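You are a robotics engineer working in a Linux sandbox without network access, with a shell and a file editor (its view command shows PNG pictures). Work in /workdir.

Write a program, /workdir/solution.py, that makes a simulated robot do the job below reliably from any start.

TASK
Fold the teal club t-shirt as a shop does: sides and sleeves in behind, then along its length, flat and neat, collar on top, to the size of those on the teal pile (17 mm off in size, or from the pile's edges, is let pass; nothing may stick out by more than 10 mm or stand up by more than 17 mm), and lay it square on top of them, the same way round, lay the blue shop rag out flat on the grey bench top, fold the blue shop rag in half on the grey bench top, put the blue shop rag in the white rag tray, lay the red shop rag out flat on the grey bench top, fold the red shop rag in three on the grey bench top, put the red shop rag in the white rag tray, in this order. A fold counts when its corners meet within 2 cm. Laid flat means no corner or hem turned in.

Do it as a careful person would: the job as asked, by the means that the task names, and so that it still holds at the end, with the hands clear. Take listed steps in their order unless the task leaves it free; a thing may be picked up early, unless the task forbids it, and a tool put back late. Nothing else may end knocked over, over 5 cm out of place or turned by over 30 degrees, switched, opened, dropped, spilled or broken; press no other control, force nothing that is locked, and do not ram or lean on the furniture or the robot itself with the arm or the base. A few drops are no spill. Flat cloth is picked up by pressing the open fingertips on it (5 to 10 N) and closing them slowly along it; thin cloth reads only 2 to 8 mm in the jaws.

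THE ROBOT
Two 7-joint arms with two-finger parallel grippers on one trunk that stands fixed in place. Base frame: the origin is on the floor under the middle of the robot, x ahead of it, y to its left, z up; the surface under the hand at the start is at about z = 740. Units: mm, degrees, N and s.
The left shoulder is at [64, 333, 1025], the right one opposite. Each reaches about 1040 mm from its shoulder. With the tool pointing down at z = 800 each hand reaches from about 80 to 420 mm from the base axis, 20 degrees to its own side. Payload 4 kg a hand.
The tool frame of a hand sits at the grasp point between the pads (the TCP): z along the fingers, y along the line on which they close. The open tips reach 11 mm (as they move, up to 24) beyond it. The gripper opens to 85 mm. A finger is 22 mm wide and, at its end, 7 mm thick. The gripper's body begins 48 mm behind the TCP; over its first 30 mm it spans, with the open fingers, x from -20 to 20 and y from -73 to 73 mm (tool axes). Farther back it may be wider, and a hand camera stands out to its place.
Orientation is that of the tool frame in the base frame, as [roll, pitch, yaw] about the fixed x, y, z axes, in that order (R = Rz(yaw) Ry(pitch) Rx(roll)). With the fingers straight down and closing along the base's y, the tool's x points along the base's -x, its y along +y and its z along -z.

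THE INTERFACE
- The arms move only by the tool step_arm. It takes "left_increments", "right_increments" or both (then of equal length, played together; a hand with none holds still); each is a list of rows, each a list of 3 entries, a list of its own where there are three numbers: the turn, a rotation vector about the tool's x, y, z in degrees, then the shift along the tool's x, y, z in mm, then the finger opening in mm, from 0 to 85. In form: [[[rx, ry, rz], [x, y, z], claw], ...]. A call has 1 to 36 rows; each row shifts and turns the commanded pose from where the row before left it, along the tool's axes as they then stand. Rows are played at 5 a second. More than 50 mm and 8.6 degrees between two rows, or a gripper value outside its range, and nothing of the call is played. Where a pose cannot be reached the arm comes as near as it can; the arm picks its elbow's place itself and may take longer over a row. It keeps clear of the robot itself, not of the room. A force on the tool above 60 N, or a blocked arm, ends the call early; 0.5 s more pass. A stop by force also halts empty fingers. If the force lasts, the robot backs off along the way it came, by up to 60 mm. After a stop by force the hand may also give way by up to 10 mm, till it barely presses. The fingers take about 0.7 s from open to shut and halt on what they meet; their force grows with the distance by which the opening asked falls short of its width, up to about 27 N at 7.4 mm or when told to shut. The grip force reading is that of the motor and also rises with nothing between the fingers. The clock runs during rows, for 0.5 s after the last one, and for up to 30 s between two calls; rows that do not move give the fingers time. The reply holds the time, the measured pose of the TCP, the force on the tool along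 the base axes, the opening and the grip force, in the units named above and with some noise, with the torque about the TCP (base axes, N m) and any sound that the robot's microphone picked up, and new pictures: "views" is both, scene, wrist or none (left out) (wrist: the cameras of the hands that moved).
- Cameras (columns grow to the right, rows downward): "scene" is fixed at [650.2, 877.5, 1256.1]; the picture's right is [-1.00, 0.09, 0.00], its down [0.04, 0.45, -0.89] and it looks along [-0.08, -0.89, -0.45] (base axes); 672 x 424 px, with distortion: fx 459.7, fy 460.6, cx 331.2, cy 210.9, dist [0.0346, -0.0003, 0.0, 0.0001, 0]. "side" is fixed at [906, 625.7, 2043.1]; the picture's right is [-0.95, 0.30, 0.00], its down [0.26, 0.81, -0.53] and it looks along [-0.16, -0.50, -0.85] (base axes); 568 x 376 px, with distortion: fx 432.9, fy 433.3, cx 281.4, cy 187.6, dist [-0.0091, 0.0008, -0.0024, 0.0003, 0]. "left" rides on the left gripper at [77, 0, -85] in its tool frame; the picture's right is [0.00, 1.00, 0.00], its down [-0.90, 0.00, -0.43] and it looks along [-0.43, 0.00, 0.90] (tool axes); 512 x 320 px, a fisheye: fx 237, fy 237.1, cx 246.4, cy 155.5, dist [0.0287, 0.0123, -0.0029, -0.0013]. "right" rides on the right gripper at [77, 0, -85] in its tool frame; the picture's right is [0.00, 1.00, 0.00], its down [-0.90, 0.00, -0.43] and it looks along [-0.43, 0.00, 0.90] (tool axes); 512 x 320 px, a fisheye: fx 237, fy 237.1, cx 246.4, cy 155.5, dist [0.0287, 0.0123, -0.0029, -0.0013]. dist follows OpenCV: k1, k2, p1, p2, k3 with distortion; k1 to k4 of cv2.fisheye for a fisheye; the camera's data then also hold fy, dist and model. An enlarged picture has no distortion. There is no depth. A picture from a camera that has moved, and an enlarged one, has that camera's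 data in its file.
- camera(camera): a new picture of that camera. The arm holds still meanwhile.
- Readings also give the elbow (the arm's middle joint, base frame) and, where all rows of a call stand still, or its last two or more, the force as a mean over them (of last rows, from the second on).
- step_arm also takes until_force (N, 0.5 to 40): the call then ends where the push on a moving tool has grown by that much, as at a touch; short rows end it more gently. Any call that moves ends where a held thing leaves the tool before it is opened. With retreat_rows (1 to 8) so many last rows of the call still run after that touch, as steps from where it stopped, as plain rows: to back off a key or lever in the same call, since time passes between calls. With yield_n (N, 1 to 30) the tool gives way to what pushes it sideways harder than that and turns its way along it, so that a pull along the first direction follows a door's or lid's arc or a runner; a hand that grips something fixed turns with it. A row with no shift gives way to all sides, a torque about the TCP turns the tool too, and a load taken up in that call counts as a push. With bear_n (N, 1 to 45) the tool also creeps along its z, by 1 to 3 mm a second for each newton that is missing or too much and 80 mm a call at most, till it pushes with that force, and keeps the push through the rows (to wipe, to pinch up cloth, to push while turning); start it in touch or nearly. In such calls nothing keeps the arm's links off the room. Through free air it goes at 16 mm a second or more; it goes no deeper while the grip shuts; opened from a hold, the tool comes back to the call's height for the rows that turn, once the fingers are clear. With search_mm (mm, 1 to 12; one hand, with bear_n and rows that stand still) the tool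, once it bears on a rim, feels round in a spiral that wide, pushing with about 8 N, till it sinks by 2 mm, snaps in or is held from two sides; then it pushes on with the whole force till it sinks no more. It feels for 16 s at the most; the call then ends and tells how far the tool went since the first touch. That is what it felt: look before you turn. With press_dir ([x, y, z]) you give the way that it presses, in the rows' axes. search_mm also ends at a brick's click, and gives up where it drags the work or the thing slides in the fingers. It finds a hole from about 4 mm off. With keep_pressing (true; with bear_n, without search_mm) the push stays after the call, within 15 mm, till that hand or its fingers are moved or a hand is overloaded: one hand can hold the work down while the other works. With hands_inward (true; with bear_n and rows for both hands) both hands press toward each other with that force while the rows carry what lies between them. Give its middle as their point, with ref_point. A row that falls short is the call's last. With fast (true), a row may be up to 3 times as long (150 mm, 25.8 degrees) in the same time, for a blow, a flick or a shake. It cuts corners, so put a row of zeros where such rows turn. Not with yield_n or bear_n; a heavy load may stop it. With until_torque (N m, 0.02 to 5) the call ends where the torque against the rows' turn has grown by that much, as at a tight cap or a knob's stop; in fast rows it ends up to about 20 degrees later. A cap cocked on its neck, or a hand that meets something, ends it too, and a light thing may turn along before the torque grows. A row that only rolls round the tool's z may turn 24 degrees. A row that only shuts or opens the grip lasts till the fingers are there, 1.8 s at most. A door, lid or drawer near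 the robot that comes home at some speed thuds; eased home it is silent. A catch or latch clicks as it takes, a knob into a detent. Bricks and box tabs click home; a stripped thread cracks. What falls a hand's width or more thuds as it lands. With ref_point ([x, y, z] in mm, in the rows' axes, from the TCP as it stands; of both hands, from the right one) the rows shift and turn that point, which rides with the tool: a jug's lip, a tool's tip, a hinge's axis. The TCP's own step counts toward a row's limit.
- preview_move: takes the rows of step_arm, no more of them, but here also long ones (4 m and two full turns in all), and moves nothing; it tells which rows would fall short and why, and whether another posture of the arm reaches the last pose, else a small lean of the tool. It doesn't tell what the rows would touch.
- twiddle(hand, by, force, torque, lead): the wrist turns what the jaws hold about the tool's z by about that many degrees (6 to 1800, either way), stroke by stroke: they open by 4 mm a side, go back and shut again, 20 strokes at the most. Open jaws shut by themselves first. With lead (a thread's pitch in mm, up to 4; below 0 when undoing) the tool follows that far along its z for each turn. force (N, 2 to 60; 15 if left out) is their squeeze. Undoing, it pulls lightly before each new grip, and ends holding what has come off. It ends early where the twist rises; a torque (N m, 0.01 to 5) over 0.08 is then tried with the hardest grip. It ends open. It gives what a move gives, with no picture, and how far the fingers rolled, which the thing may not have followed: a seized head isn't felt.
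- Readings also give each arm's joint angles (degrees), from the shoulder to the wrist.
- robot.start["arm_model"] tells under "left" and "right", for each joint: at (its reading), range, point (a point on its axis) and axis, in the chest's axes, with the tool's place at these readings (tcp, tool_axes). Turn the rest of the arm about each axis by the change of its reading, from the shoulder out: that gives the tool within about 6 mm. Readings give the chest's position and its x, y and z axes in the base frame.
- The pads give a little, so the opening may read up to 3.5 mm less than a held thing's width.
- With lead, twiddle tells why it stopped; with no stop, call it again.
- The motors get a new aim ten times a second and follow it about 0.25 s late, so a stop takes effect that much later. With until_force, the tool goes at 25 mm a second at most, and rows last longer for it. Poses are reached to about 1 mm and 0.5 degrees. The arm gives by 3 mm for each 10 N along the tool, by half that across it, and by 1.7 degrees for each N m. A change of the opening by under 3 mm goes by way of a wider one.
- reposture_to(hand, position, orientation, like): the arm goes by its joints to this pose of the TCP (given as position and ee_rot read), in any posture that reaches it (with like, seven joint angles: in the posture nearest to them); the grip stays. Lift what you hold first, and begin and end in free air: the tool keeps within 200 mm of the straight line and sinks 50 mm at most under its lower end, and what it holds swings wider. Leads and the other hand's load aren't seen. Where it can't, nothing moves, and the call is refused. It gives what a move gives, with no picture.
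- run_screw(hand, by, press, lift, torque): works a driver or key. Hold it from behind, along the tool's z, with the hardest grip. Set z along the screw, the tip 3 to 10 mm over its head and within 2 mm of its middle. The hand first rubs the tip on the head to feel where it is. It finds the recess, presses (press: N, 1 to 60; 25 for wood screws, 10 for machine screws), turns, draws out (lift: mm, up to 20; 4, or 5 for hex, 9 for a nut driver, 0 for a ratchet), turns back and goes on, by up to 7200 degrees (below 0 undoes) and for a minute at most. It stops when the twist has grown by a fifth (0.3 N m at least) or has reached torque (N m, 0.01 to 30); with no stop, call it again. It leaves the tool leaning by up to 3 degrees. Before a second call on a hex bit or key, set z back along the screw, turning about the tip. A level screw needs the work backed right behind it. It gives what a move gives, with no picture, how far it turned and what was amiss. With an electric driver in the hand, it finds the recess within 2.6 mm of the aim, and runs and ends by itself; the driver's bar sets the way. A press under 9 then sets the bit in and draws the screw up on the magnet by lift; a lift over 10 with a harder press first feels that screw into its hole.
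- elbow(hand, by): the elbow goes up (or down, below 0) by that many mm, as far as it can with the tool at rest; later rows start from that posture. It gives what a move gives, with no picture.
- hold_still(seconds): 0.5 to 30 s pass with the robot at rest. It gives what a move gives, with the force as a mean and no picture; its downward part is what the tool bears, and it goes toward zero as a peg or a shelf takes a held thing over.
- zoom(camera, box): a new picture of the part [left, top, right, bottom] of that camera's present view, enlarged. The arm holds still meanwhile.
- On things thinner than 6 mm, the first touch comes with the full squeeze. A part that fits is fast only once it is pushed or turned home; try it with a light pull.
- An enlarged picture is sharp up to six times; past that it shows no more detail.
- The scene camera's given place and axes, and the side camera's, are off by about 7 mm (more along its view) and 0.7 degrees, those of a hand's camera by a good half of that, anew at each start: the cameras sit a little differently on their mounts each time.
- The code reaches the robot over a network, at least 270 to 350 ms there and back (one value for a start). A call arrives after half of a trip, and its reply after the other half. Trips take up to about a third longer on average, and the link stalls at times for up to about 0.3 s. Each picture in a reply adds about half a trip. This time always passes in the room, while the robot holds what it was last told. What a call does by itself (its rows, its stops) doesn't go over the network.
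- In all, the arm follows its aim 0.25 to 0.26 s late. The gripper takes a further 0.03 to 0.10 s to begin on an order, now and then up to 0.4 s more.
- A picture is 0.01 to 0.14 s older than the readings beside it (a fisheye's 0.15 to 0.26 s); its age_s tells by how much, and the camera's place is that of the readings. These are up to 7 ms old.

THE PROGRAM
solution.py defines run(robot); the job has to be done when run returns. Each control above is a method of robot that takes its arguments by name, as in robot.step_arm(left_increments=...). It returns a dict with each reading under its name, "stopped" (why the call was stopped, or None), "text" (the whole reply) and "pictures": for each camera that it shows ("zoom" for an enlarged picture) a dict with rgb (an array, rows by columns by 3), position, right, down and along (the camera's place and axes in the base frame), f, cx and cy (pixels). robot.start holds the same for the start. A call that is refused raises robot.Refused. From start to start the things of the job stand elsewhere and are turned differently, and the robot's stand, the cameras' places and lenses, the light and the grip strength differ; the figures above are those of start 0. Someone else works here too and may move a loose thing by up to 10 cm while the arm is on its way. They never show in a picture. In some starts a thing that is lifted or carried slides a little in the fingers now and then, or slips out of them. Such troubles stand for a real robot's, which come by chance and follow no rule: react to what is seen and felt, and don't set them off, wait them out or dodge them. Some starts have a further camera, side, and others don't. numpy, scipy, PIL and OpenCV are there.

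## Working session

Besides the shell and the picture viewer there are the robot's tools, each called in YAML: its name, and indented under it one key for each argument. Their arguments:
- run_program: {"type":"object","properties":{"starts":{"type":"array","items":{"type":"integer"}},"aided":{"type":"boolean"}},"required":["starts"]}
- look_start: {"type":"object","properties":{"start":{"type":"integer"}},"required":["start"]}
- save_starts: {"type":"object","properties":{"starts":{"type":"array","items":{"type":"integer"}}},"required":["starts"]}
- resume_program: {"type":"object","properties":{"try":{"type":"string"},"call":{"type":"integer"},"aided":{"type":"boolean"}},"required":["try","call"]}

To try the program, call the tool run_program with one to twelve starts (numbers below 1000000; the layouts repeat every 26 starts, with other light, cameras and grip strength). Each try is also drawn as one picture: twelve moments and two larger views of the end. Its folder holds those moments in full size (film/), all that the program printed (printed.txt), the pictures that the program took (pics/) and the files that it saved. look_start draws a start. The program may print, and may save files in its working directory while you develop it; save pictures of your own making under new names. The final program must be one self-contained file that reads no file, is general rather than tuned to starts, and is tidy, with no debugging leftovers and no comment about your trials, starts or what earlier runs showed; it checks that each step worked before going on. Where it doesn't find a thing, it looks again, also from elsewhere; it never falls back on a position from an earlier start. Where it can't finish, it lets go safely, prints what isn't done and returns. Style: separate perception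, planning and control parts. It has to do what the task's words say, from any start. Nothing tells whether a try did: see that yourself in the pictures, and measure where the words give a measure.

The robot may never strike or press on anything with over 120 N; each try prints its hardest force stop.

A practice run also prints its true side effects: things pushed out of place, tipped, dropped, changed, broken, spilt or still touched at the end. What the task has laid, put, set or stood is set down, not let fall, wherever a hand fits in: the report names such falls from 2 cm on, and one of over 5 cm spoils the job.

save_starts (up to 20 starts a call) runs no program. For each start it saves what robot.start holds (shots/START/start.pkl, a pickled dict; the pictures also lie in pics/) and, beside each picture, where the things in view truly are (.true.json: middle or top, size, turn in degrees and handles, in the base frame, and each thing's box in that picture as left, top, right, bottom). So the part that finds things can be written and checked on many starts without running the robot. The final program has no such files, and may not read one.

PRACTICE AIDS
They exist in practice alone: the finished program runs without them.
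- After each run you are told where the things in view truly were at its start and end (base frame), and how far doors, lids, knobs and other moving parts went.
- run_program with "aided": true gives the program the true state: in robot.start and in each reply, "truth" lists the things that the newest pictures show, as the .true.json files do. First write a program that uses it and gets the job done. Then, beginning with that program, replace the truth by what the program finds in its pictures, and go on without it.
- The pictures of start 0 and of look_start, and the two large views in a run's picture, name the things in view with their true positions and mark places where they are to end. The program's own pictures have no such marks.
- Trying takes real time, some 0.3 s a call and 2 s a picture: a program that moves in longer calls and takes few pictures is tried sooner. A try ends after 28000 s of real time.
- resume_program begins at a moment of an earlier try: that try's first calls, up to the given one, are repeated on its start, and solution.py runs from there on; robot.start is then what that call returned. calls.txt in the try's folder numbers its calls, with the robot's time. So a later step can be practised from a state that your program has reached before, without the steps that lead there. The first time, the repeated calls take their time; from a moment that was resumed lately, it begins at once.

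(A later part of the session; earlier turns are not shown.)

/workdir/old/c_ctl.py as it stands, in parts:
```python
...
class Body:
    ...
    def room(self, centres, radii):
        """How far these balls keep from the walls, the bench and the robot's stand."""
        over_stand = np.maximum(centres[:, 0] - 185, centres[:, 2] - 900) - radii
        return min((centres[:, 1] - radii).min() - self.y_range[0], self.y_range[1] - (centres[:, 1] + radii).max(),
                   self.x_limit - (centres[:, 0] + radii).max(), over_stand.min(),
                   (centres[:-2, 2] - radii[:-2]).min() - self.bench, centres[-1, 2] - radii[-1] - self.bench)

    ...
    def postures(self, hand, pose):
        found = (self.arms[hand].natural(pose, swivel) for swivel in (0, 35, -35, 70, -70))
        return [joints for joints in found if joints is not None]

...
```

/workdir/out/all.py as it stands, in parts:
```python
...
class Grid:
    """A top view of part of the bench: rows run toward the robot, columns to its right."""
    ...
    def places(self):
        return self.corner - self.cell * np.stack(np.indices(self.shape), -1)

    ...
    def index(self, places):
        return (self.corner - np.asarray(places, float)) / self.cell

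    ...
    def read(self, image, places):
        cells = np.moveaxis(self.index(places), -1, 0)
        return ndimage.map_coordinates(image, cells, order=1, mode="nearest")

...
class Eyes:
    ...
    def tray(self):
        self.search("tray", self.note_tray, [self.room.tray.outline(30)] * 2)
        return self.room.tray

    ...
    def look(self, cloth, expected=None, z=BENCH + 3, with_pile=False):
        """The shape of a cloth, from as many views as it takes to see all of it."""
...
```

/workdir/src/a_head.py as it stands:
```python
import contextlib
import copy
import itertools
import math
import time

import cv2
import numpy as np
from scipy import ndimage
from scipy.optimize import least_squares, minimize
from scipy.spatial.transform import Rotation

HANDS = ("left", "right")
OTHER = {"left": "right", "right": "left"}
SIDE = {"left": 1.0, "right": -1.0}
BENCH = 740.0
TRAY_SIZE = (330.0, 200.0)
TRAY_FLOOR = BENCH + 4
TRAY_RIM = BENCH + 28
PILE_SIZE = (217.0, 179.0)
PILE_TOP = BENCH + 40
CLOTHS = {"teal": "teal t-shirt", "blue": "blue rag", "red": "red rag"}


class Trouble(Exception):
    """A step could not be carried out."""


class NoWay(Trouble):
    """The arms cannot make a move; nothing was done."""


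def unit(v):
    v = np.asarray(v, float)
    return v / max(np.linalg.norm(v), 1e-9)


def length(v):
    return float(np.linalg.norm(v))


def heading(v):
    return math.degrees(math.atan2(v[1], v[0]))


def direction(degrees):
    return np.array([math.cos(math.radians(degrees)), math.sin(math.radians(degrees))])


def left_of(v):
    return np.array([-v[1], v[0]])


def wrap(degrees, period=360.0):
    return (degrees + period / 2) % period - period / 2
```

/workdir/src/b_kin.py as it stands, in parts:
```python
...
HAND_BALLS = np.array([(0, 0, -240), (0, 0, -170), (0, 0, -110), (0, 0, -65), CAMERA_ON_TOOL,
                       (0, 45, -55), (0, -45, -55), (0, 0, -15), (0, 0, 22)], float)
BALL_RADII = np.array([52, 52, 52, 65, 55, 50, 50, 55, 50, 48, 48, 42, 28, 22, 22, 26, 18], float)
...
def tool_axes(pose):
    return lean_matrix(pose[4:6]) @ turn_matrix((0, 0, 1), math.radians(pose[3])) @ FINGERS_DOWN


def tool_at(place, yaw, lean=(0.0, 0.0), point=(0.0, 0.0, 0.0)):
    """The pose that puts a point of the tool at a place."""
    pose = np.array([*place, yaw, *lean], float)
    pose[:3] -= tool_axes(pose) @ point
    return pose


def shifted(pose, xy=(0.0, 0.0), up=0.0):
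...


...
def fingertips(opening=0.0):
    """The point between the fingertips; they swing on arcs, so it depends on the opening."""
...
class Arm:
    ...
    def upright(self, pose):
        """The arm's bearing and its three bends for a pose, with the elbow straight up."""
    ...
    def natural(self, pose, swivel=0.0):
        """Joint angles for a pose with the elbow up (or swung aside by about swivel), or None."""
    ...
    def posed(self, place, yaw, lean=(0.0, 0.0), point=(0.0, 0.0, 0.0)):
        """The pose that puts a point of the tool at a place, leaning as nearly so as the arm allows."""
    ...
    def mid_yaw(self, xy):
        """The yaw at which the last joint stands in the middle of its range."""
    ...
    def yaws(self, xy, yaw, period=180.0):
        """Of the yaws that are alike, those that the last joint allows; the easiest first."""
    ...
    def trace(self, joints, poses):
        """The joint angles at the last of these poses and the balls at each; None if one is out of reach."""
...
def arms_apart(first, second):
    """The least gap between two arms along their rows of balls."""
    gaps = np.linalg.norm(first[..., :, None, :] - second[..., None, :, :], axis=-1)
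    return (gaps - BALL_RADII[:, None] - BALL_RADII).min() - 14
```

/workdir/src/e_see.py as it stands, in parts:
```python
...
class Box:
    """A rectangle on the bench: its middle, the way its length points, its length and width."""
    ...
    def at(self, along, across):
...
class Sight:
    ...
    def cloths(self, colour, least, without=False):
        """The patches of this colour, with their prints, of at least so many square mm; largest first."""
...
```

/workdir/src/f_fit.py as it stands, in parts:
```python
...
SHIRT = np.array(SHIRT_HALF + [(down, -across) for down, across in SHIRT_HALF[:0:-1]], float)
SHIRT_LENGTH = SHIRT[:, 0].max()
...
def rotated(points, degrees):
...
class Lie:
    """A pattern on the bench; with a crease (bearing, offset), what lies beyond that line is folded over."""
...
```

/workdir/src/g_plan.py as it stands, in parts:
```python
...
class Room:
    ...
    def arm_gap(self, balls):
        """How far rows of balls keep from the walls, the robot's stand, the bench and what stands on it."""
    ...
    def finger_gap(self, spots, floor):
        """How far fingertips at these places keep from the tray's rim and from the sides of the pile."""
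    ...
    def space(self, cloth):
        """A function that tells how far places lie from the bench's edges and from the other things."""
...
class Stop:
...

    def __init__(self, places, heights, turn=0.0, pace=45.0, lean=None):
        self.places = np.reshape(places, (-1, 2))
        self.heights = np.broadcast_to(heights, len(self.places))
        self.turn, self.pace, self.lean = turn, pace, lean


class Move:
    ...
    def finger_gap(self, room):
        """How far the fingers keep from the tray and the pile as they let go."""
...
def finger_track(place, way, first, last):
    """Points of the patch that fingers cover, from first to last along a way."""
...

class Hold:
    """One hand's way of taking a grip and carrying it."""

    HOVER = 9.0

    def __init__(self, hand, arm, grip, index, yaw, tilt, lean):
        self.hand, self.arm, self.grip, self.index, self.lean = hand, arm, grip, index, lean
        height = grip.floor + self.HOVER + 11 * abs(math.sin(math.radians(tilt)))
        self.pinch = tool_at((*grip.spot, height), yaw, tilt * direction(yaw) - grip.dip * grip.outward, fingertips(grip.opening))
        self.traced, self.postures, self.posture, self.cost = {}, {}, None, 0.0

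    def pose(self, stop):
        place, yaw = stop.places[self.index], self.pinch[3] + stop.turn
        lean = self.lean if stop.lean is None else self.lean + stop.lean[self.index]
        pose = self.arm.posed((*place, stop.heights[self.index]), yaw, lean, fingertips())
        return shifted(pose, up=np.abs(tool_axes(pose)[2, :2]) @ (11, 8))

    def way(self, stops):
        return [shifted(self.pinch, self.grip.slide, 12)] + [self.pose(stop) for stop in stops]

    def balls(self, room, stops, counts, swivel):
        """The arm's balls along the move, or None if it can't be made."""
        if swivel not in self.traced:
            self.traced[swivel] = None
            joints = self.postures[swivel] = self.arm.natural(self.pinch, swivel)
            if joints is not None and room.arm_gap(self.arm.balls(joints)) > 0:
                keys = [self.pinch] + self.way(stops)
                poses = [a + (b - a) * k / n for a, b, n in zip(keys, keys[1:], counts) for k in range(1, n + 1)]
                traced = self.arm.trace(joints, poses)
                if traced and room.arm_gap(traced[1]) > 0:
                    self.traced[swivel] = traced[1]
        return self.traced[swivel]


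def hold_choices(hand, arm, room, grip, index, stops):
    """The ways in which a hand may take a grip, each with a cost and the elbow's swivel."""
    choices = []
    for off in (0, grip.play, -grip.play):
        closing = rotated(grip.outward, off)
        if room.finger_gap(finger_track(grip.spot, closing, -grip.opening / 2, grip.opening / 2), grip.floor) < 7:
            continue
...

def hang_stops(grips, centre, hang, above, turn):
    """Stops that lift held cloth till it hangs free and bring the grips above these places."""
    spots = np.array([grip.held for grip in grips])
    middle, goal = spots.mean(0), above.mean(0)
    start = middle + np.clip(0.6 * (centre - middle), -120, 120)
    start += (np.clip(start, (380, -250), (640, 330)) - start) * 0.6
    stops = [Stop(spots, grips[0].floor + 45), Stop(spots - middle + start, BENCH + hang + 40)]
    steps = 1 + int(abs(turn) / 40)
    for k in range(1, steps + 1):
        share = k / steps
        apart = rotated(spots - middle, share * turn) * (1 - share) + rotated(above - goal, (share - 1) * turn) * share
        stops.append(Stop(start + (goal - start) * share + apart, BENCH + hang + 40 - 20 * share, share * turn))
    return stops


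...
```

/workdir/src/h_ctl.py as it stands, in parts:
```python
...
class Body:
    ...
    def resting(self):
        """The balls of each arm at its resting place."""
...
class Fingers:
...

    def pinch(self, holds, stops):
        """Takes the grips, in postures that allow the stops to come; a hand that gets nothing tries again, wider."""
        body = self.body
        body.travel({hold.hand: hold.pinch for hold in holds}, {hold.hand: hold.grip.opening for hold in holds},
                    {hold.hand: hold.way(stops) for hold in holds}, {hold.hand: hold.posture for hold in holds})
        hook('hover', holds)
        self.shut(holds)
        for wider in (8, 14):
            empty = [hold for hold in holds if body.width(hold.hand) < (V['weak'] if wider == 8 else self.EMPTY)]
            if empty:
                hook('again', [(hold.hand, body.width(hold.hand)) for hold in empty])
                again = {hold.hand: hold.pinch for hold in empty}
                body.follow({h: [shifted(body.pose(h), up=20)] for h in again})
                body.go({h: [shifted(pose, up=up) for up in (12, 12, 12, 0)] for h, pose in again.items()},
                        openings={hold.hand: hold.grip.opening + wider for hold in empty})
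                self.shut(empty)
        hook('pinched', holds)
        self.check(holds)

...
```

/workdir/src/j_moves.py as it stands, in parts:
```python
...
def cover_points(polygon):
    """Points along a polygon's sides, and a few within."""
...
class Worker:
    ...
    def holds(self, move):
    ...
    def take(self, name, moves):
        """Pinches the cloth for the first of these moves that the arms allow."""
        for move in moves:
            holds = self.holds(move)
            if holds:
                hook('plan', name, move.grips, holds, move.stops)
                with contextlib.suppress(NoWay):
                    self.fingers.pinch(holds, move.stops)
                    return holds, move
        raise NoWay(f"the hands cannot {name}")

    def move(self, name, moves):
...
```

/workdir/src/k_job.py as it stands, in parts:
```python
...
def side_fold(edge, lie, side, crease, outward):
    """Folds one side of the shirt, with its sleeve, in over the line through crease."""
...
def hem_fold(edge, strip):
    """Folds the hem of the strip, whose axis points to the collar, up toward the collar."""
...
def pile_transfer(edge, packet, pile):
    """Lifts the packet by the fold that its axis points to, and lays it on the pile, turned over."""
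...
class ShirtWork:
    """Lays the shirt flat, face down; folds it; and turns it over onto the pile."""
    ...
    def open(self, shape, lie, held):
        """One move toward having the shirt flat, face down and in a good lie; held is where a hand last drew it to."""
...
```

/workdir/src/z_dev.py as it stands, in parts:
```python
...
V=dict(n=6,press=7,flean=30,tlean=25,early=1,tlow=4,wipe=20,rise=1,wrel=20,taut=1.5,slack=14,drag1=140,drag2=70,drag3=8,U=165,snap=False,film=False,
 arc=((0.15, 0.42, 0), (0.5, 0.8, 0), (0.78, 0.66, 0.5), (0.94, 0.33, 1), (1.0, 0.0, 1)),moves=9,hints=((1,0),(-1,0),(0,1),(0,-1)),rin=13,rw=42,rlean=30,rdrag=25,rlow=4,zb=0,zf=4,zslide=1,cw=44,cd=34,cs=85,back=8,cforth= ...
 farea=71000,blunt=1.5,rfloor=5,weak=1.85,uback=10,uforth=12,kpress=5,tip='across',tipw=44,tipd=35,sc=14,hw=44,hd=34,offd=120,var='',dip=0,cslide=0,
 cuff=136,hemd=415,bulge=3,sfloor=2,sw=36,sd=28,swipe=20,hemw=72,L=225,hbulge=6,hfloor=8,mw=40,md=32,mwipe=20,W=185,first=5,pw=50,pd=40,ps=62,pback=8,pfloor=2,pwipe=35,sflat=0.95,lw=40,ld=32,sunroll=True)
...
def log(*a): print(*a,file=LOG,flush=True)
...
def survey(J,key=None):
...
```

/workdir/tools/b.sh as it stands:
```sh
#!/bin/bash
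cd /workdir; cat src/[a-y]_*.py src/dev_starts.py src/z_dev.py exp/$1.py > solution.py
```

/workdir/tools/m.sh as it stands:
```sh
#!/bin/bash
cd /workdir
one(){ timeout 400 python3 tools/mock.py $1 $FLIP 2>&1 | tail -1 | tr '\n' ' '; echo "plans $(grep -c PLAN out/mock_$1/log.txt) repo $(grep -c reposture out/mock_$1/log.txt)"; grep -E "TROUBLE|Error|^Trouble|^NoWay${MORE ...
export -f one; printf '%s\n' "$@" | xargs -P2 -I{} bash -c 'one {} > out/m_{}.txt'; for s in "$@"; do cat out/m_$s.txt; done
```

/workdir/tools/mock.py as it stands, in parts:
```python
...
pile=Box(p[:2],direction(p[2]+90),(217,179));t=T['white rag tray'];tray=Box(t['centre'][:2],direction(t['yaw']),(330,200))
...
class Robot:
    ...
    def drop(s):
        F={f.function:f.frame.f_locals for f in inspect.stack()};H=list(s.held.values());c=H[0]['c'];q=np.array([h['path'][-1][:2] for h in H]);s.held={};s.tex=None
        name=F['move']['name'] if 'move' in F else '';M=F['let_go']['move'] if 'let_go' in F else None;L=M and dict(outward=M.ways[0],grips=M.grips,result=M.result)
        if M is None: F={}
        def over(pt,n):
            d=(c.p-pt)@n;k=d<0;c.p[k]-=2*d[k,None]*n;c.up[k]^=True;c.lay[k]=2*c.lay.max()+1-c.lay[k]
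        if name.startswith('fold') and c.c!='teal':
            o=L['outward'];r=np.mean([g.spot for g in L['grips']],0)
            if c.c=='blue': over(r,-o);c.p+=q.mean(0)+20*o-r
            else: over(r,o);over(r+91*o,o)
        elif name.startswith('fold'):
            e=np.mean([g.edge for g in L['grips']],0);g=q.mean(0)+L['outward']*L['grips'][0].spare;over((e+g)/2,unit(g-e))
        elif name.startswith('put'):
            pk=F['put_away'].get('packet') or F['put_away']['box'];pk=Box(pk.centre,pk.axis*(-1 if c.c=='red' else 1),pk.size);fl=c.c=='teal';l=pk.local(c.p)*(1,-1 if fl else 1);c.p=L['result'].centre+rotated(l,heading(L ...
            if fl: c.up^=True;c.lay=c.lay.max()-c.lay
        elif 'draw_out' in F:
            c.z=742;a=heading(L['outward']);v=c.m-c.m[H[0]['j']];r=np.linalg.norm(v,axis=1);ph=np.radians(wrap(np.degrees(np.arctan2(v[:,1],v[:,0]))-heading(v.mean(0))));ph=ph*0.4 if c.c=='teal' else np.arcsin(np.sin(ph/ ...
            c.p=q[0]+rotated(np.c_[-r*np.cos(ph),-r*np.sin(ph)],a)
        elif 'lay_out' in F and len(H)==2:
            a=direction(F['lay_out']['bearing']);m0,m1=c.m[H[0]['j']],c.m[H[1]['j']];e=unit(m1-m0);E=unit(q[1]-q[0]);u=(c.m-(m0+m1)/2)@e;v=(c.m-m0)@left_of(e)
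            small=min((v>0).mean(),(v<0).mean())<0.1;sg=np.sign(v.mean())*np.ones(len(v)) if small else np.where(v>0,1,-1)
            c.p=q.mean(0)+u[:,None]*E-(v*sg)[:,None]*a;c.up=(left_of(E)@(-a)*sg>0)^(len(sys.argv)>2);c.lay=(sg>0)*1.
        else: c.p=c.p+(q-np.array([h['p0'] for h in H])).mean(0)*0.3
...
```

```bash
cd /workdir; cat > exp/t1.py <<'E'
def main(J,start):
    survey(J,'m%s'%start);R=J.room
    for c in 'red',: R.cloths[c]=J.eyes.look(c)
    S=ShirtWork(J);space=R.space('teal');F=cover_points((SHIRT - (5, 0)) * (1, 1.04))
    log('PILE',R.pile.centre,heading(R.pile.axis),'TRAY',R.tray.centre,heading(R.tray.axis))
    for ang in range(-90,271,30):
        P=Grid((260,-200),(900,400),20.).places().reshape(-1,2)
        gap=space(P[:,None]+rotated(F,ang)).min(1);mid=P+direction(ang)*215
        o=np.argsort(-np.minimum(gap,25)*6+np.linalg.norm(mid-(500,0),axis=1)*0.5)[0]
        lie=Lie(SHIRT,*P[o],ang);down,half=direction(ang),92
        moves = [side_fold(as_planned, lie, side, lie.at((0, side * half)), side * left_of(down)) for side in (1, -1)]
        moves += [hem_fold(as_planned, Box(lie.at((SHIRT_LENGTH / 2, 0)), -down, (SHIRT_LENGTH, 2 * half))),
                  pile_transfer(as_planned, Box(lie.at((V['L'] / 2, 0)), down, (V['L'], 2 * half)), R.pile)]
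        out=[]
        for m in moves:
            t=time.time();h=J.holds(m);out.append('%4s(%.1f)'%(int(h[0].cost) if h else 'F' if m.finger_gap(R)<4 else '-',time.time()-t))
        log('L %4d'%ang,P[o],'mid',mid[o].round(),'gap %.0f'%gap[o],*out)
E
tools/b.sh t1; tools/m.sh 2 14 19 0 >/dev/null; for s in 0 2 14 19; do grep -E '^L |PILE|Error' out/mock_$s/log.txt; done
```

```text
PILE [368.9 432.9] 12.994616508483887 TRAY [ 341. -432.] 91.3
L  -90 [500. 220.] mid [500.   5.] gap 45   14(0.1)    0(0.0)    -(0.5)    -(1.0)
L  -60 [400. 180.] mid [508.  -6.] gap 32   16(0.1)    0(0.1)   71(0.4)    -(0.9)
L  -30 [320. 100.] mid [506.  -7.] gap 85   33(0.0)    3(0.0)   71(0.2)   48(0.8)
L    0 [280.  20.] mid [495.  20.] gap 29   52(0.2)   51(0.2)   51(0.5)    -(1.0)
L   30 [ 320. -100.] mid [506.   7.] gap 51    3(0.1)   33(0.1)   71(0.2)    -(1.1)
L   60 [ 400. -180.] mid [508.   6.] gap 32    0(0.1)   16(0.1)   71(0.5)    -(1.2)
L   90 [ 500. -180.] mid [500.  35.] gap 45    0(0.1)   22(0.1)    -(0.6)    -(1.3)
L  120 [ 600. -180.] mid [493.   6.] gap 49    0(0.1)   50(0.1)   31(0.3)    -(1.3)
L  150 [ 700. -100.] mid [514.   7.] gap 40    3(0.1)   53(0.1)   31(0.3)    -(1.5)
L  180 [720.   0.] mid [505.   0.] gap 65   19(0.1)   19(0.1)   31(0.3)    -(1.6)
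L  210 [680. 120.] mid [494.  12.] gap 33   43(0.1)    1(0.1)   30(0.3)    -(1.4)
L  240 [600. 180.] mid [492.  -6.] gap 45   50(0.1)    0(0.1)   31(0.3)    -(1.2)
L  270 [500. 220.] mid [500.   5.] gap 45   14(0.1)    0(0.1)    -(0.5)    -(0.9)
PILE [404.  503.7] 17.35402297973633 TRAY [ 324. -340.] 87.3
L  -90 [500. 280.] mid [500.  65.] gap 34   14(0.1)    0(0.1)    -(0.7)    -(1.2)
L  -60 [420. 200.] mid [528.  14.] gap 25   45(0.1)    0(0.1)    -(0.6)    -(1.1)
L  -30 [320. 140.] mid [506.  33.] gap 41   50(0.1)    4(0.1)   62(0.2)   51(0.5)
L    0 [380.  40.] mid [595.  40.] gap 31   87(0.3)   69(0.2)  119(0.2)   51(0.4)
L   30 [340. -60.] mid [526.  47.] gap 24    6(0.1)   33(0.1)    -(0.6)   62(0.8)
L   60 [ 420. -140.] mid [528.  46.] gap 37    0(0.1)   19(0.1)    -(0.6)    -(1.3)
L   90 [ 540. -180.] mid [540.  35.] gap 28    0(0.1)   37(0.1)   52(0.5)    -(1.3)
L  120 [ 600. -100.] mid [493.  86.] gap 41    2(0.1)   61(0.1)   30(0.2)    -(1.4)
L  150 [ 720. -100.] mid [534.   7.] gap 32    5(0.1)   55(0.1)   34(0.3)    -(1.3)
L  180 [720.  20.] mid [505.  20.] gap 35   20(0.1)   18(0.1)   31(0.2)    -(1.4)
L  210 [760. 140.] mid [574.  32.] gap 27   56(0.1)    6(0.1)   41(0.3)    -(1.6)
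L  240 [640. 220.] mid [532.  34.] gap 27   52(0.1)    0(0.1)   36(0.3)    -(1.4)
L  270 [500. 280.] mid [500.  65.] gap 34   14(0.1)    0(0.1)    -(0.6)    -(1.2)
PILE [422. 488.] 0.0 TRAY [ 413. -166.] 14.900000000000006
L  -90 [600. 400.] mid [600. 185.] gap 10   82(0.1)    F(0.0)    -(0.0)   66(1.1)
L  -60 [580. 280.] mid [688.  94.] gap 25    -(0.0)   16(0.1)    -(0.6)   75(1.0)
L  -30 [480. 260.] mid [666. 152.] gap 27    -(0.0)   30(0.1)  129(0.2)   52(0.4)
L    0 [540. 100.] mid [755. 100.] gap 28  150(0.1)  143(0.6)    -(0.0)   70(0.2)
L   30 [500.  60.] mid [686. 168.] gap 29   51(0.1)   90(0.1)    -(0.0)    -(1.1)
L   60 [620. -60.] mid [728. 126.] gap 22   28(0.1)    -(0.0)    -(0.0)    -(1.2)
L   90 [700. -40.] mid [700. 175.] gap 22   45(0.1)    -(0.0)  113(0.2)    -(1.3)
L  120 [800.  20.] mid [692. 206.] gap 7   24(0.1)    -(0.0)   70(0.1)    -(1.5)
L  150 [840.  20.] mid [654. 127.] gap 25   20(0.1)    -(0.0)   55(0.3)    -(1.6)
L  180 [780. 160.] mid [565. 160.] gap 29   32(0.1)   42(0.1)   40(0.2)    -(1.5)
L  210 [900. 260.] mid [714. 152.] gap 24   80(0.1)   22(0.1)    -(0.0)    -(0.0)
L  240 [800. 340.] mid [692. 154.] gap 24    -(0.0)   41(0.5)   60(0.3)    -(1.3)
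L  270 [600. 400.] mid [600. 185.] gap 10   82(0.1)    F(0.0)    -(0.0)   66(1.1)
PILE [405.9 483. ] -17.10272979736328 TRAY [ 340. -200.] 89.1
L  -90 [640. 220.] mid [640.   5.] gap 40  105(0.1)    6(0.1)   73(0.5)    -(1.1)
L  -60 [480. 260.] mid [588.  74.] gap 27   72(0.0)    3(0.1)    -(0.6)    -(1.0)
L  -30 [500. 100.] mid [686.  -7.] gap 25    -(0.0)   42(0.1)    -(0.0)   60(0.5)
L    0 [440.  60.] mid [655.  60.] gap 25  107(0.2)   94(0.3)  153(0.1)   59(0.7)
L   30 [460. -40.] mid [646.  67.] gap 33   24(0.1)   75(0.0)    -(0.0)   65(1.0)
L   60 [520. -80.] mid [628. 106.] gap 27   10(0.1)   78(0.0)    -(0.0)    -(1.0)
L   90 [640. -80.] mid [640. 135.] gap 26   19(0.1)    -(0.0)   94(0.2)    -(1.1)
L  120 [ 740. -180.] mid [632.   6.] gap 27   10(0.1)    -(0.0)   46(0.2)    -(1.5)
L  150 [780. -20.] mid [594.  87.] gap 29   13(0.1)    -(0.0)   44(0.3)    -(1.5)
L  180 [780. 160.] mid [565. 160.] gap 31   32(0.1)   42(0.1)   40(0.2)    -(1.6)
L  210 [820. 180.] mid [634.  72.] gap 24   74(0.1)   10(0.1)   48(0.3)    -(1.6)
L  240 [740. 300.] mid [632. 114.] gap 24    -(0.0)    6(0.1)   66(0.3)    -(1.4)
L  270 [640. 220.] mid [640.   5.] gap 40  105(0.1)    6(0.1)   73(0.6)    -(1.2)
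```

```bash
cd /workdir; python3 - <<'E'
p='src/g_plan.py';s=open(p).read()
a=s.index('class Hold:');b=s.index('def hang_stops')
s=s[:a]+'''class Hold:
    """One hand's way of taking a grip and carrying it through stops; its lean turns with the cloth."""

    HOVER = 9.0

    def __init__(self, hand, arm, grip, index, stops, yaw, tilt, lean):
        self.hand, self.arm, self.grip, self.index, self.stops, self.lean = hand, arm, grip, index, stops, lean
        height = grip.floor + self.HOVER + 11 * abs(math.sin(math.radians(tilt)))
        self.pinch = tool_at((*grip.spot, height), yaw, tilt * direction(yaw) - grip.dip * grip.outward, fingertips(grip.opening))
        self.traced, self.postures, self.posture, self.cost = {}, {}, None, 0.0

    def pose(self, stop):
        place, yaw = stop.places[self.index], self.pinch[3] + stop.turn
        lean = rotated(self.lean, stop.turn) + stop.lean
        pose = self.arm.posed((*place, stop.heights[self.index]), yaw, lean, fingertips())
        return shifted(pose, up=np.abs(tool_axes(pose)[2, :2]) @ (11, 8))

    @functools.cached_property
    def way(self):
        return [shifted(self.pinch, self.grip.slide, 12)] + [self.pose(stop) for stop in self.stops]

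    @functools.cached_property
    def hand_balls(self):
        return np.array([pose[:3] + HAND_BALLS @ tool_axes(pose).T for pose in self.way])

    def balls(self, room, counts, swivel):
        """The arm's balls along the move, or None if it can't be made."""
        if swivel not in self.traced:
            self.traced[swivel] = None
            joints = self.postures[swivel] = self.arm.natural(self.pinch, swivel)
            if joints is not None and room.arm_gap(self.arm.balls(joints)) > 0:
                keys = [self.pinch] + self.way
                poses = [a + (b - a) * k / n for a, b, n in zip(keys, keys[1:], counts) for k in range(1, n + 1)]
                traced = self.arm.trace(joints, poses)
                if traced and room.arm_gap(traced[1]) > 0:
                    self.traced[swivel] = traced[1]
        return self.traced[swivel]


def hold_choices(hand, arm, room, grips, index, stops):
    """The ways in which a hand may take one of the grips, each with a cost and the elbow's swivel."""
    grip, choices = grips[index], []
    inward = unit(grips[1 - index].held - grip.held) if len(grips) == 2 else np.array([0, -SIDE[hand]])
    for off in (0, grip.play, -grip.play):
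        closing = rotated(grip.outward, off)
        if room.finger_gap(finger_track(grip.spot, closing, -grip.opening / 2, grip.opening / 2), grip.floor) < 7:
            continue
        for yaw in arm.yaws(grip.spot, heading(closing) - 90):
            twist = max(abs(yaw + stop.turn - arm.mid_yaw(stop.places[index])) for stop in stops)
            for tilt, lean in itertools.product((0, 15, -15, 30, -30, 45, -45), (0, 16, 32, 48)):
                hold = Hold(hand, arm, grip, index, stops, yaw, tilt, lean * inward)
                if twist < 185 and 250 < arm.upright(hold.pinch)[4] < arm.upper + arm.fore - 14:
                    cost = 18 * bool(off) + 0.5 * abs(tilt) + 0.5 * lean + 0.25 * max(twist - 90, 0)
                    choices += [(cost + 0.6 * abs(swivel), hold, swivel) for swivel in (0, 45, -45)]
    return sorted(choices, key=lambda choice: choice[0])[:200]


def plan_holds(arms, resting, room, grips, stops, effort=110):
    """The holds with which the hands can take these grips through these stops, or None.

    resting holds the balls of each arm when it is out of the way.
    """
    tips = [np.array([(*grip.edge, grip.floor) for grip in grips])] * 2
    tips += [np.column_stack([stop.places, stop.heights]) for stop in stops]
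    turns = np.abs(np.diff([0, 0] + [stop.turn for stop in stops]))
    counts = [1 + int(max(np.linalg.norm(b - a, axis=1).max() / 70, turn / 20))
              for a, b, turn in zip(tips, tips[1:], turns)]
    teams = []
    for hands in itertools.permutations(HANDS, len(grips)):
        stretch = sum(max(max(length(t[i] - arms[h].shoulder) for t in tips) - 650, 0) for i, h in enumerate(hands))
        crossed = max(max(SIDE[hands[0]] * (t[-1, 1] - t[0, 1]) for t in tips), 0)
        if stretch < 680 and crossed < 130:
            choices = [hold_choices(h, arms[h], room, grips, i, stops) for i, h in enumerate(hands)]
            teams += [(0.1 * stretch + 0.2 * crossed + sum(c[0] for c in team), team) for team in itertools.product(*choices)]

    @functools.cache
    def hands_meet(first, second):
        return arms_apart(first.hand_balls, second.hand_balls) < 0

    for cost, team in sorted(teams, key=lambda entry: entry[0]):
        holds = [hold for _, hold, _ in team]
        if any(hold.traced.get(swivel, True) is None for _, hold, swivel in team) or len(team) == 2 and hands_meet(*holds):
            continue
        balls = []
        for _, hold, swivel in team:
            effort -= 0.02 if swivel in hold.traced else 1
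            balls.append(hold.balls(room, counts, swivel))
            if balls[-1] is None:
                break
        else:
            if arms_apart(balls[0], balls[1] if len(team) == 2 else resting[OTHER[holds[0].hand]]) > 0:
                for _, hold, swivel in team:
                    hold.posture, hold.cost = hold.postures[swivel], cost
                return holds
        if effort < 0:
            break
    return None


'''+s[b:]
s=s.replace("pace=45.0, lean=None):","pace=45.0, lean=(0.0, 0.0)):").replace("self.turn, self.pace, self.lean = turn, pace, lean","self.turn, self.pace, self.lean = turn, pace, np.asarray(lean)")
import re
s=re.sub(r"lean = np\.tile\((.*), \(len\(grips\), 1\)\)",r"lean = \1",s)
open(p,'w').write(s)
p='src/b_kin.py';s=open(p).read()
s=s.replace('''    """The least gap between two arms along their rows of balls."""
    gaps = np.linalg.norm(first[..., :, None, :] - second[..., None, :, :], axis=-1)
    return (gaps - BALL_RADII[:, None] - BALL_RADII).min() - 14''','''    """The least gap between two arms, or just their hands, along their rows of balls."""
    gaps = np.linalg.norm(first[..., :, None, :] - second[..., None, :, :], axis=-1)
    radii = BALL_RADII[-first.shape[-2]:]
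    return (gaps - radii[:, None] - radii).min() - 14''')
open(p,'w').write(s)
p='src/a_head.py';s=open(p).read();s=s.replace("import itertools","import functools\nimport itertools");open(p,'w').write(s)
p='src/h_ctl.py';s=open(p).read()
s=s.replace("def pinch(self, holds, stops):","def pinch(self, holds):").replace("hold.way(stops)","hold.way");open(p,'w').write(s)
p='src/j_moves.py';s=open(p).read()
s=s.replace("self.fingers.pinch(holds, move.stops)","self.fingers.pinch(holds)");open(p,'w').write(s)
E
sed -i 's/range(-90,271,30)/range(-90,91,22)/' exp/t1.py; tools/b.sh t1; tools/m.sh 2 14 19 0 >/dev/null; for s in 0 2 14 19; do grep -E '^L |PILE|Error' out/mock_$s/log.txt; done
```

```text
PILE [368.9 432.9] 12.994616508483887 TRAY [ 341. -432.] 91.3
L  -90 [500. 220.] mid [500.   5.] gap 45   14(0.1)    0(0.1)   40(0.3)   61(0.6)
L  -68 [440. 220.] mid [521.  21.] gap 34   19(0.1)    0(0.1)   66(0.4)   53(0.3)
L  -46 [360. 160.] mid [509.   5.] gap 51   31(0.1)    0(0.1)   66(0.1)   51(0.3)
L  -24 [300.  80.] mid [496.  -7.] gap 69   33(0.1)    4(0.1)   61(0.1)   50(0.4)
L   -2 [280.  20.] mid [495.  12.] gap 26   56(0.3)   51(0.4)   50(0.1)   53(0.3)
L   20 [300. -60.] mid [502.  14.] gap 34    7(0.1)   33(0.1)   64(0.1)   60(0.5)
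L   42 [ 340. -140.] mid [500.   4.] gap 49    0(0.1)   23(0.1)   66(0.2)   71(0.5)
L   64 [ 420. -180.] mid [514.  13.] gap 37    0(0.1)   17(0.2)   82(0.8)   71(0.4)
L   86 [ 480. -180.] mid [495.  34.] gap 33    0(0.1)   14(0.1)   49(0.2)   71(0.3)
PILE [404.  503.7] 17.35402297973633 TRAY [ 324. -340.] 87.3
L  -90 [500. 280.] mid [500.  65.] gap 34   14(0.1)    0(0.1)   33(0.3)   87(2.7)
L  -68 [460. 240.] mid [541.  41.] gap 27   48(0.1)    0(0.1)   67(0.4)   62(0.3)
L  -46 [360. 160.] mid [509.   5.] gap 26   31(0.1)    0(0.1)   66(0.1)   60(0.4)
L  -24 [300. 140.] mid [496.  53.] gap 41   51(0.1)    6(0.1)   34(0.1)   50(0.3)
L   -2 [360.  80.] mid [575.  72.] gap 28   91(0.3)    -(1.1)   99(0.1)   49(0.2)
L   20 [340. -20.] mid [542.  54.] gap 30   15(0.1)   35(0.1)   80(0.1)   58(0.3)
L   42 [ 360. -100.] mid [520.  44.] gap 25    0(0.1)   23(0.1)  106(0.1)   78(0.6)
L   64 [ 420. -160.] mid [514.  33.] gap 25    0(0.1)   17(0.1)   84(0.3)   79(0.6)
L   86 [ 500. -160.] mid [515.  54.] gap 27    0(0.1)   25(0.1)   51(0.2)   79(0.4)
PILE [422. 488.] 0.0 TRAY [ 413. -166.] 14.900000000000006
L  -90 [600. 400.] mid [600. 185.] gap 10   82(0.1)    F(0.0)    -(0.0)   86(2.6)
L  -68 [620. 280.] mid [701.  81.] gap 25    -(0.0)   17(0.1)  146(0.5)   85(0.4)
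L  -46 [500. 280.] mid [649. 125.] gap 26    -(0.0)   15(0.1)  101(0.1)   63(0.3)
L  -24 [400. 240.] mid [596. 153.] gap 25    -(0.0)   18(0.1)  100(0.1)   44(0.3)
L   -2 [540. 100.] mid [755.  92.] gap 25    -(0.9)    -(0.9)    -(0.0)   73(0.1)
L   20 [500.  80.] mid [702. 154.] gap 24   74(0.1)   85(0.0)    -(0.0)   89(0.1)
L   42 [460.  60.] mid [620. 204.] gap 30   30(0.1)   57(0.1)    -(0.0)  102(0.2)
L   64 [560. -20.] mid [654. 173.] gap 29   17(0.1)   93(0.0)    -(0.0)  130(0.8)
L   86 [700. -60.] mid [715. 154.] gap 29   22(0.1)    -(0.0)  167(0.5)    -(2.5)
PILE [405.9 483. ] -17.10272979736328 TRAY [ 340. -200.] 89.1
L  -90 [640. 220.] mid [640.   5.] gap 40  105(0.0)    6(0.1)   74(0.3)    -(3.5)
L  -68 [520. 260.] mid [601.  61.] gap 28   82(0.0)    1(0.1)   99(0.5)   84(1.9)
L  -46 [400. 280.] mid [549. 125.] gap 37   66(0.0)    6(0.1)    -(1.6)    -(1.9)
L  -24 [480. 120.] mid [676.  33.] gap 25    -(0.0)   42(0.1)    -(0.0)    -(2.0)
L   -2 [440.  80.] mid [655.  72.] gap 29    -(1.0)  102(1.1)  146(0.1)    -(1.9)
L   20 [460. -40.] mid [662.  34.] gap 33   62(0.3)   84(0.1)    -(0.0)   77(0.9)
L   42 [460. -40.] mid [620. 104.] gap 31   14(0.1)   66(0.0)    -(0.0)   82(0.7)
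L   64 [ 560. -120.] mid [654.  73.] gap 26   12(0.1)   98(0.0)    -(0.0)  125(1.8)
L   86 [ 640. -100.] mid [655. 114.] gap 32   11(0.1)  118(0.0)  119(0.4)  136(1.5)
```

```bash
cd /workdir; sed -i 's/small=min((v>0).mean(),(v<0).mean())<0.1/small=min((v>0).mean(),(v<0).mean())<0.16/' tools/mock.py; python3 - <<'E'
p='src/g_plan.py';s=open(p).read()
a=s.index('class Hold:');b=s.index('def hang_stops')
s=s[:a]+'''class Stance:
    """A hand over a grip, turned to a yaw and tilted about the line on which it closes."""

    HOVER = 9.0

    def __init__(self, hand, arm, room, grip, yaw, tilt):
        self.hand, self.arm, self.room, self.grip, self.known = hand, arm, room, grip, {}
        height = grip.floor + self.HOVER + 11 * abs(math.sin(math.radians(tilt)))
        self.pose = tool_at((*grip.spot, height), yaw, tilt * direction(yaw) - grip.dip * grip.outward, fingertips(grip.opening))

    def posture(self, swivel):
        """The arm's joints and balls, or None if it cannot stand so."""
        if swivel not in self.known:
            joints = self.arm.natural(self.pose, swivel)
            balls = None if joints is None else self.arm.balls(joints)
            self.known[swivel] = (joints, balls) if joints is not None and self.room.arm_gap(balls) > 0 else None
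        return self.known[swivel]


class Hold:
    """One hand's way of taking a grip and carrying it through stops; its lean turns with the cloth."""

    def __init__(self, stance, index, stops, lean):
        self.stance, self.index, self.stops, self.lean = stance, index, stops, lean
        self.hand, self.arm, self.grip, self.pinch = stance.hand, stance.arm, stance.grip, stance.pose
        self.traced, self.posture, self.cost = {}, None, 0.0

    def pose(self, stop):
        place, yaw = stop.places[self.index], self.pinch[3] + stop.turn
        lean = rotated(self.lean, stop.turn) + stop.lean
        pose = self.arm.posed((*place, stop.heights[self.index]), yaw, lean, fingertips())
        return shifted(pose, up=np.abs(tool_axes(pose)[2, :2]) @ (11, 8))

    @functools.cached_property
    def way(self):
        return [shifted(self.pinch, self.grip.slide, 12)] + [self.pose(stop) for stop in self.stops]

    @functools.cached_property
    def hand_balls(self):
        return np.array([pose[:3] + HAND_BALLS @ tool_axes(pose).T for pose in self.way])

    def balls(self, counts, swivel):
        """The arm's balls along the move, or None if it can't be made."""
        if swivel not in self.traced:
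            keys = [self.pinch] + self.way
            poses = [a + (b - a) * k / n for a, b, n in zip(keys, keys[1:], counts) for k in range(1, n + 1)]
            traced = self.arm.trace(self.stance.posture(swivel)[0], poses)
            self.traced[swivel] = traced[1] if traced and self.stance.room.arm_gap(traced[1]) > 0 else None
        return self.traced[swivel]


def hold_choices(hand, arm, room, grips, index, stops):
    """The ways in which a hand may take one of the grips, each with a cost and the elbow's swivel."""
    grip, choices = grips[index], []
    inward = unit(grips[1 - index].held - grip.held) if len(grips) == 2 else np.array([0, -SIDE[hand]])
    for off in (0, grip.play, -grip.play):
        closing = rotated(grip.outward, off)
        if room.finger_gap(finger_track(grip.spot, closing, -grip.opening / 2, grip.opening / 2), grip.floor) < 7:
            continue
        for yaw, tilt in itertools.product(arm.yaws(grip.spot, heading(closing) - 90), (0, 15, -15, 30, -30, 45, -45)):
            stance = Stance(hand, arm, room, grip, yaw, tilt)
            twist = max(abs(yaw + stop.turn - arm.mid_yaw(stop.places[index])) for stop in stops)
            if twist < 185 and 250 < arm.upright(stance.pose)[4] < arm.upper + arm.fore - 14:
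                for lean in (0, 16, 32, 48):
                    hold = Hold(stance, index, stops, lean * inward)
                    cost = 18 * bool(off) + 0.5 * abs(tilt) + 0.5 * lean + 0.25 * max(twist - 90, 0)
                    choices += [(cost + 0.6 * abs(swivel), hold, swivel) for swivel in (0, 45, -45)]
    return sorted(choices, key=lambda choice: choice[0])[:250]


def plan_holds(arms, resting, room, grips, stops, effort=110):
    """The holds with which the hands can take these grips through these stops, or None.

    resting holds the balls of each arm when it is out of the way.
    """
    tips = [np.array([(*grip.edge, grip.floor) for grip in grips])] * 2
    tips += [np.column_stack([stop.places, stop.heights]) for stop in stops]
    turns = np.abs(np.diff([0, 0] + [stop.turn for stop in stops]))
    counts = [1 + int(max(np.linalg.norm(b - a, axis=1).max() / 70, turn / 20))
              for a, b, turn in zip(tips, tips[1:], turns)]
    teams = []
    for hands in itertools.permutations(HANDS, len(grips)):
        stretch = sum(max(max(length(t[i] - arms[h].shoulder) for t in tips) - 650, 0) for i, h in enumerate(hands))
        crossed = max(max(SIDE[hands[0]] * (t[-1, 1] - t[0, 1]) for t in tips), 0)
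        if stretch < 680 and crossed < 130:
            choices = [hold_choices(h, arms[h], room, grips, i, stops) for i, h in enumerate(hands)]
            teams += [(0.1 * stretch + 0.2 * crossed + sum(c[0] for c in team), team) for team in itertools.product(*choices)]

    @functools.cache
    def can_stand(*stances):
        postures = [stance.posture(swivel) for stance, swivel in stances]
        return all(postures) and (len(postures) == 1 or arms_apart(postures[0][1], postures[1][1]) > 0)

    @functools.cache
    def hands_clear(*holds):
        return len(holds) == 1 or arms_apart(holds[0].hand_balls, holds[1].hand_balls) > 0

    for cost, team in sorted(teams, key=lambda entry: entry[0]):
        holds, balls = [hold for _, hold, _ in team], []
        if (any(hold.traced.get(swivel, True) is None for _, hold, swivel in team)
                or not can_stand(*((hold.stance, swivel) for _, hold, swivel in team)) or not hands_clear(*holds)):
            continue
        for _, hold, swivel in team:
            effort -= 0.01 if swivel in hold.traced else 1
            balls.append(hold.balls(counts, swivel))
            if balls[-1] is None:
                break
        else:
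            if arms_apart(balls[0], balls[1] if len(team) == 2 else resting[OTHER[holds[0].hand]]) > 0:
                for _, hold, swivel in team:
                    hold.posture, hold.cost = hold.stance.posture(swivel)[0], cost
                return holds
        if effort < 0:
            break
    return None


'''+s[b:]
open(p,'w').write(s)
E
grep -v '^ *File\|^    ' out/mock_11/log.txt | tail -16 | cut -c1-200; tools/b.sh t1; tools/m.sh 2 19 >/dev/null; for s in 2 19; do grep -E '^L |PILE|Error' out/mock_$s/log.txt; done
```

```text
  #33 step_arm 16  t 91.6 l [ 310  286 1084] F[0 0 0] w3.0 g0 r [ 310 -166 1084] F[0 0 0] w3.0 g0 
  #34 step_arm 8 {'until_force': 1.5} t 93.0 l [ 310  296 1084] F[0 0 0] w3.0 g0 r [ 310 -176 1084] F[0 0 0] w3.0 g0 
SPAN 460.2275907664534 457.79843680394356
  #35 step_arm 15  t 97.0 l [680 289 767] F[0 0 0] w3.0 g0 r [ 680 -169  767] F[0 0 0] w3.0 g0 
LAID 3.0 3.0
  #36 step_arm 7  t 99.4 l [698 298 823] F[0 0 0] w20.0 g0 r [ 698 -178  823] F[0 0 0] w20.0 g0 
  #37 step_arm 2  t 100.8 l [698 298 890] F[0 0 0] w20.0 g0 r [ 698 -178  890] F[0 0 0] w20.0 g0 
TROUBLE no camera can be brought there
Traceback (most recent call last):
Trouble: no camera can be brought there

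During handling of the above exception, another exception occurred:

Traceback (most recent call last):
Trouble: no camera can be brought there

PILE [404.  503.7] 17.35402297973633 TRAY [ 324. -340.] 87.3
L  -90 [500. 280.] mid [500.  65.] gap 34   14(0.1)    0(0.1)   33(0.3)   87(1.9)
L  -68 [460. 240.] mid [541.  41.] gap 27   48(0.1)    0(0.1)   67(0.4)   62(0.3)
L  -46 [360. 160.] mid [509.   5.] gap 26   31(0.1)    0(0.1)   66(0.1)   60(0.4)
L  -24 [300. 140.] mid [496.  53.] gap 41   51(0.1)    6(0.1)   34(0.1)   50(0.3)
L   -2 [360.  80.] mid [575.  72.] gap 28   91(0.2)   80(0.7)   99(0.1)   49(0.3)
L   20 [340. -20.] mid [542.  54.] gap 30   15(0.1)   35(0.1)   80(0.1)   58(0.3)
L   42 [ 360. -100.] mid [520.  44.] gap 25    0(0.1)   23(0.1)  106(0.2)   78(0.6)
L   64 [ 420. -160.] mid [514.  33.] gap 25    0(0.1)   17(0.1)   84(0.3)   79(0.4)
L   86 [ 500. -160.] mid [515.  54.] gap 27    0(0.1)   25(0.1)   51(0.3)   79(0.4)
PILE [405.9 483. ] -17.10272979736328 TRAY [ 340. -200.] 89.1
L  -90 [640. 220.] mid [640.   5.] gap 40  105(0.0)    6(0.1)   74(0.3)    -(3.3)
L  -68 [520. 260.] mid [601.  61.] gap 28   82(0.0)    1(0.1)   99(0.5)   84(1.8)
L  -46 [400. 280.] mid [549. 125.] gap 37   66(0.0)    6(0.1)    -(1.7)    -(2.1)
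L  -24 [480. 120.] mid [676.  33.] gap 25    -(0.0)   42(0.1)    -(0.0)    -(2.0)
L   -2 [440.  80.] mid [655.  72.] gap 29    -(0.9)  102(0.3)  146(0.0)    -(2.5)
L   20 [460. -40.] mid [662.  34.] gap 33   62(0.2)   84(0.1)    -(0.0)   77(1.1)
L   42 [460. -40.] mid [620. 104.] gap 31   14(0.1)   66(0.0)    -(0.0)   82(1.0)
L   64 [ 560. -120.] mid [654.  73.] gap 26   12(0.1)   98(0.0)    -(0.0)  125(1.2)
L   86 [ 640. -100.] mid [655. 114.] gap 32   11(0.1)  118(0.0)  119(0.4)  136(1.2)
```

```bash
cd /workdir; cat > exp/t2.py <<'E'
def main(J,start):
    survey(J,'m%s'%start);R=J.room
    for ang,o in((-24,(480,120)),(-2,(440,80))):
        lie=Lie(SHIRT,*o,ang);down=direction(ang)
        m=pile_transfer(as_planned, Box(lie.at((V['L'] / 2, 0)), down, (V['L'], 184)), R.pile)
        for i,h in enumerate(HANDS):
            seen=set()
            for cost,hold,sw in hold_choices(h,J.body.arms[h],R,m.grips,i,m.stops):
                p=hold.stance.posture(sw)
                if not p or cost>50 or abs(wrap(hold.pinch[3]-ang-90,180))>5 or length(hold.pinch[4:])>20 or length(hold.lean)>20: continue
                q=p[0];why='ok'
                for k,(a,b) in enumerate(zip([hold.pinch]+hold.way,hold.way)):
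                    t=hold.arm.trace(q,np.linspace(a,b,5))
                    if not t: why='ik %d %s q%s'%(k,b.round(),q.round());break
                    if R.arm_gap(t[1])<0: why='room %d %s %.0f'%(k,b.round(),R.arm_gap(t[1]));break
                    q=t[0]
                log('L ',h[0],int(cost),hold.pinch[3:].round(),hold.lean.round(),sw,why)
        break
E
tools/b.sh t2; tools/m.sh 19 >/dev/null; grep -E '^L |PILE|Error' out/mock_19/log.txt | cut -c1-170| head -40
```

```text
L  l 0 [246.  -0.   0.] [-0. -0.] 0 ok
L  l 7 [246.  -6. -14.] [-0. -0.] 0 ok
L  l 7 [246.   6.  14.] [-0. -0.] 0 ok
L  l 8 [246.  -0.   0.] [ -7. -15.] 0 ok
L  l 13 [66.  0.  0.] [-0. -0.] 0 ok
L  l 15 [246.  -6. -14.] [ -7. -15.] 0 ok
L  l 15 [246.   6.  14.] [ -7. -15.] 0 ok
L  l 21 [66.  6. 14.] [-0. -0.] 0 ok
L  l 21 [ 66.  -6. -14.] [-0. -0.] 0 ok
L  l 21 [66.  0.  0.] [ -7. -15.] 0 ok
L  l 27 [246.  -0.   0.] [-0. -0.] 45 ok
L  l 27 [246.  -0.   0.] [-0. -0.] -45 ok
L  l 29 [66.  6. 14.] [ -7. -15.] 0 ok
L  l 29 [ 66.  -6. -14.] [ -7. -15.] 0 ok
L  l 34 [246.  -6. -14.] [-0. -0.] 45 ok
L  l 34 [246.  -6. -14.] [-0. -0.] -45 ok
L  l 34 [246.   6.  14.] [-0. -0.] 45 ok
L  l 34 [246.   6.  14.] [-0. -0.] -45 ok
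L  l 35 [246.  -0.   0.] [ -7. -15.] 45 ok
L  l 35 [246.  -0.   0.] [ -7. -15.] -45 ok
L  l 40 [66.  0.  0.] [-0. -0.] 45 ok
L  l 40 [66.  0.  0.] [-0. -0.] -45 ok
L  l 42 [246.  -6. -14.] [ -7. -15.] 45 ok
L  l 42 [246.  -6. -14.] [ -7. -15.] -45 ok
L  l 42 [246.   6.  14.] [ -7. -15.] 45 ok
L  l 42 [246.   6.  14.] [ -7. -15.] -45 ok
L  l 48 [66.  6. 14.] [-0. -0.] 45 ok
L  l 48 [66.  6. 14.] [-0. -0.] -45 ok
L  l 48 [ 66.  -6. -14.] [-0. -0.] 45 ok
L  l 48 [ 66.  -6. -14.] [-0. -0.] -45 ok
L  l 48 [66.  0.  0.] [ -7. -15.] 45 ok
L  l 48 [66.  0.  0.] [ -7. -15.] -45 ok
L  r 0 [246.  -0.   0.] [0. 0.] 0 ok
L  r 7 [246.   6.  14.] [0. 0.] 0 ok
L  r 8 [246.  -0.   0.] [ 7. 15.] 0 ok
L  r 15 [246.   6.  14.] [ 7. 15.] 0 ok
L  r 22 [66.  0.  0.] [0. 0.] 0 ok
L  r 27 [246.  -0.   0.] [0. 0.] 45 ok
L  r 27 [246.  -0.   0.] [0. 0.] -45 ok
L  r 29 [66.  6. 14.] [0. 0.] 0 ok
```

```bash
cd /workdir; cat > exp/t2.py <<'E'
def main(J,start):
    survey(J,'m%s'%start);R=J.room
    for ang,o in((-24,(480,120)),):
        lie=Lie(SHIRT,*o,ang);down=direction(ang)
        m=pile_transfer(as_planned, Box(lie.at((V['L'] / 2, 0)), down, (V['L'], 184)), R.pile)
        C=[[(c,h,s,h.balls([2]*30,s)) for c,h,s in hold_choices(hd,J.body.arms[hd],R,m.grips,i,m.stops) if h.stance.posture(s)] for i,hd in enumerate(HANDS)]
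        C=[[c for c in L if c[3] is not None] for L in C];log('L ',len(C[0]),len(C[1]))
        res=[]
        for a in C[0]:
            for b in C[1]:
                g=np.linalg.norm(a[3][:,:,None]-b[3][:,None],axis=-1)-BALL_RADII[:,None]-BALL_RADII-14
                res.append((g.min(),a,b,np.unravel_index(g.argmin(),g.shape),len(g)))
        for L in (sorted(res,key=lambda r:-r[0])[:4],sorted([r for r in res if r[0]>-25],key=lambda r:r[1][0]+r[2][0])[:6],sorted([r for r in res if r[0]>0],key=lambda r:r[1][0]+r[2][0])[:3]):
          for g,a,b,w,n in L: log('L %.0f'%g,*[(int(x[0]),x[1].pinch[3:].round().tolist(),int(length(x[1].lean)),x[2],x[1].way[-1][3:].round().tolist()) for x in(a,b)],[int(v) for v in w],n)
          log('L --')
E
tools/b.sh t2; tools/m.sh 19 >/dev/null; grep -E '^L |PILE|Error' out/mock_19/log.txt | sed 's/\.0//g' | cut -c1-170| head -40
```

```text
L  250 128
L 14 (66, [246, 12, 27], 48, -45, [253, 10, -53]) (71, [66, 18, 41], 0, 45, [73, 32, 15]) [21, 0, 7] 22
L 14 (66, [246, 12, 27], 48, -45, [253, 10, -53]) (71, [66, 18, 41], 0, -45, [73, 32, 15]) [21, 0, 7] 22
L 14 (66, [246, 12, 27], 48, -45, [253, 10, -53]) (44, [66, 18, 41], 0, 0, [73, 32, 15]) [21, 0, 7] 22
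L 14 (66, [246, 12, 27], 48, -45, [253, 10, -53]) (84, [86, 3, 45], 0, 45, [93, 32, 15]) [21, 0, 7] 22
L --
L -23 (0, [246, -0, 0], 0, 0, [253, 24, -7]) (15, [246, 6, 14], 15, 0, [253, 31, 14]) [21, 0, 7] 22
L -23 (7, [246, -6, -14], 0, 0, [253, 24, -7]) (8, [246, -0, 0], 15, 0, [253, 31, 14]) [21, 0, 7] 22
L -25 (8, [246, -0, 0], 15, 0, [253, 19, -23]) (7, [246, 6, 14], 0, 0, [253, 32, 15]) [20, 0, 7] 22
L -25 (15, [246, -6, -14], 15, 0, [253, 19, -23]) (0, [246, -0, 0], 0, 0, [253, 32, 15]) [20, 0, 7] 22
L -25 (0, [246, -0, 0], 0, 0, [253, 24, -7]) (22, [66, 0, 0], 0, 0, [73, 32, 15]) [20, 0, 7] 22
L -23 (0, [246, -0, 0], 0, 0, [253, 24, -7]) (23, [246, 12, 27], 15, 0, [253, 31, 14]) [21, 0, 7] 22
L --
L 0 (35, [246, -0, 0], 15, -45, [253, 19, -23]) (22, [66, 0, 0], 0, 0, [73, 32, 15]) [0, 7, 7] 22
L 6 (35, [246, -0, 0], 15, -45, [253, 19, -23]) (23, [246, 12, 27], 15, 0, [253, 31, 14]) [21, 0, 7] 22
L 7 (42, [246, -6, -14], 15, -45, [253, 19, -23]) (15, [246, 6, 14], 15, 0, [253, 31, 14]) [21, 0, 7] 22
L --
```

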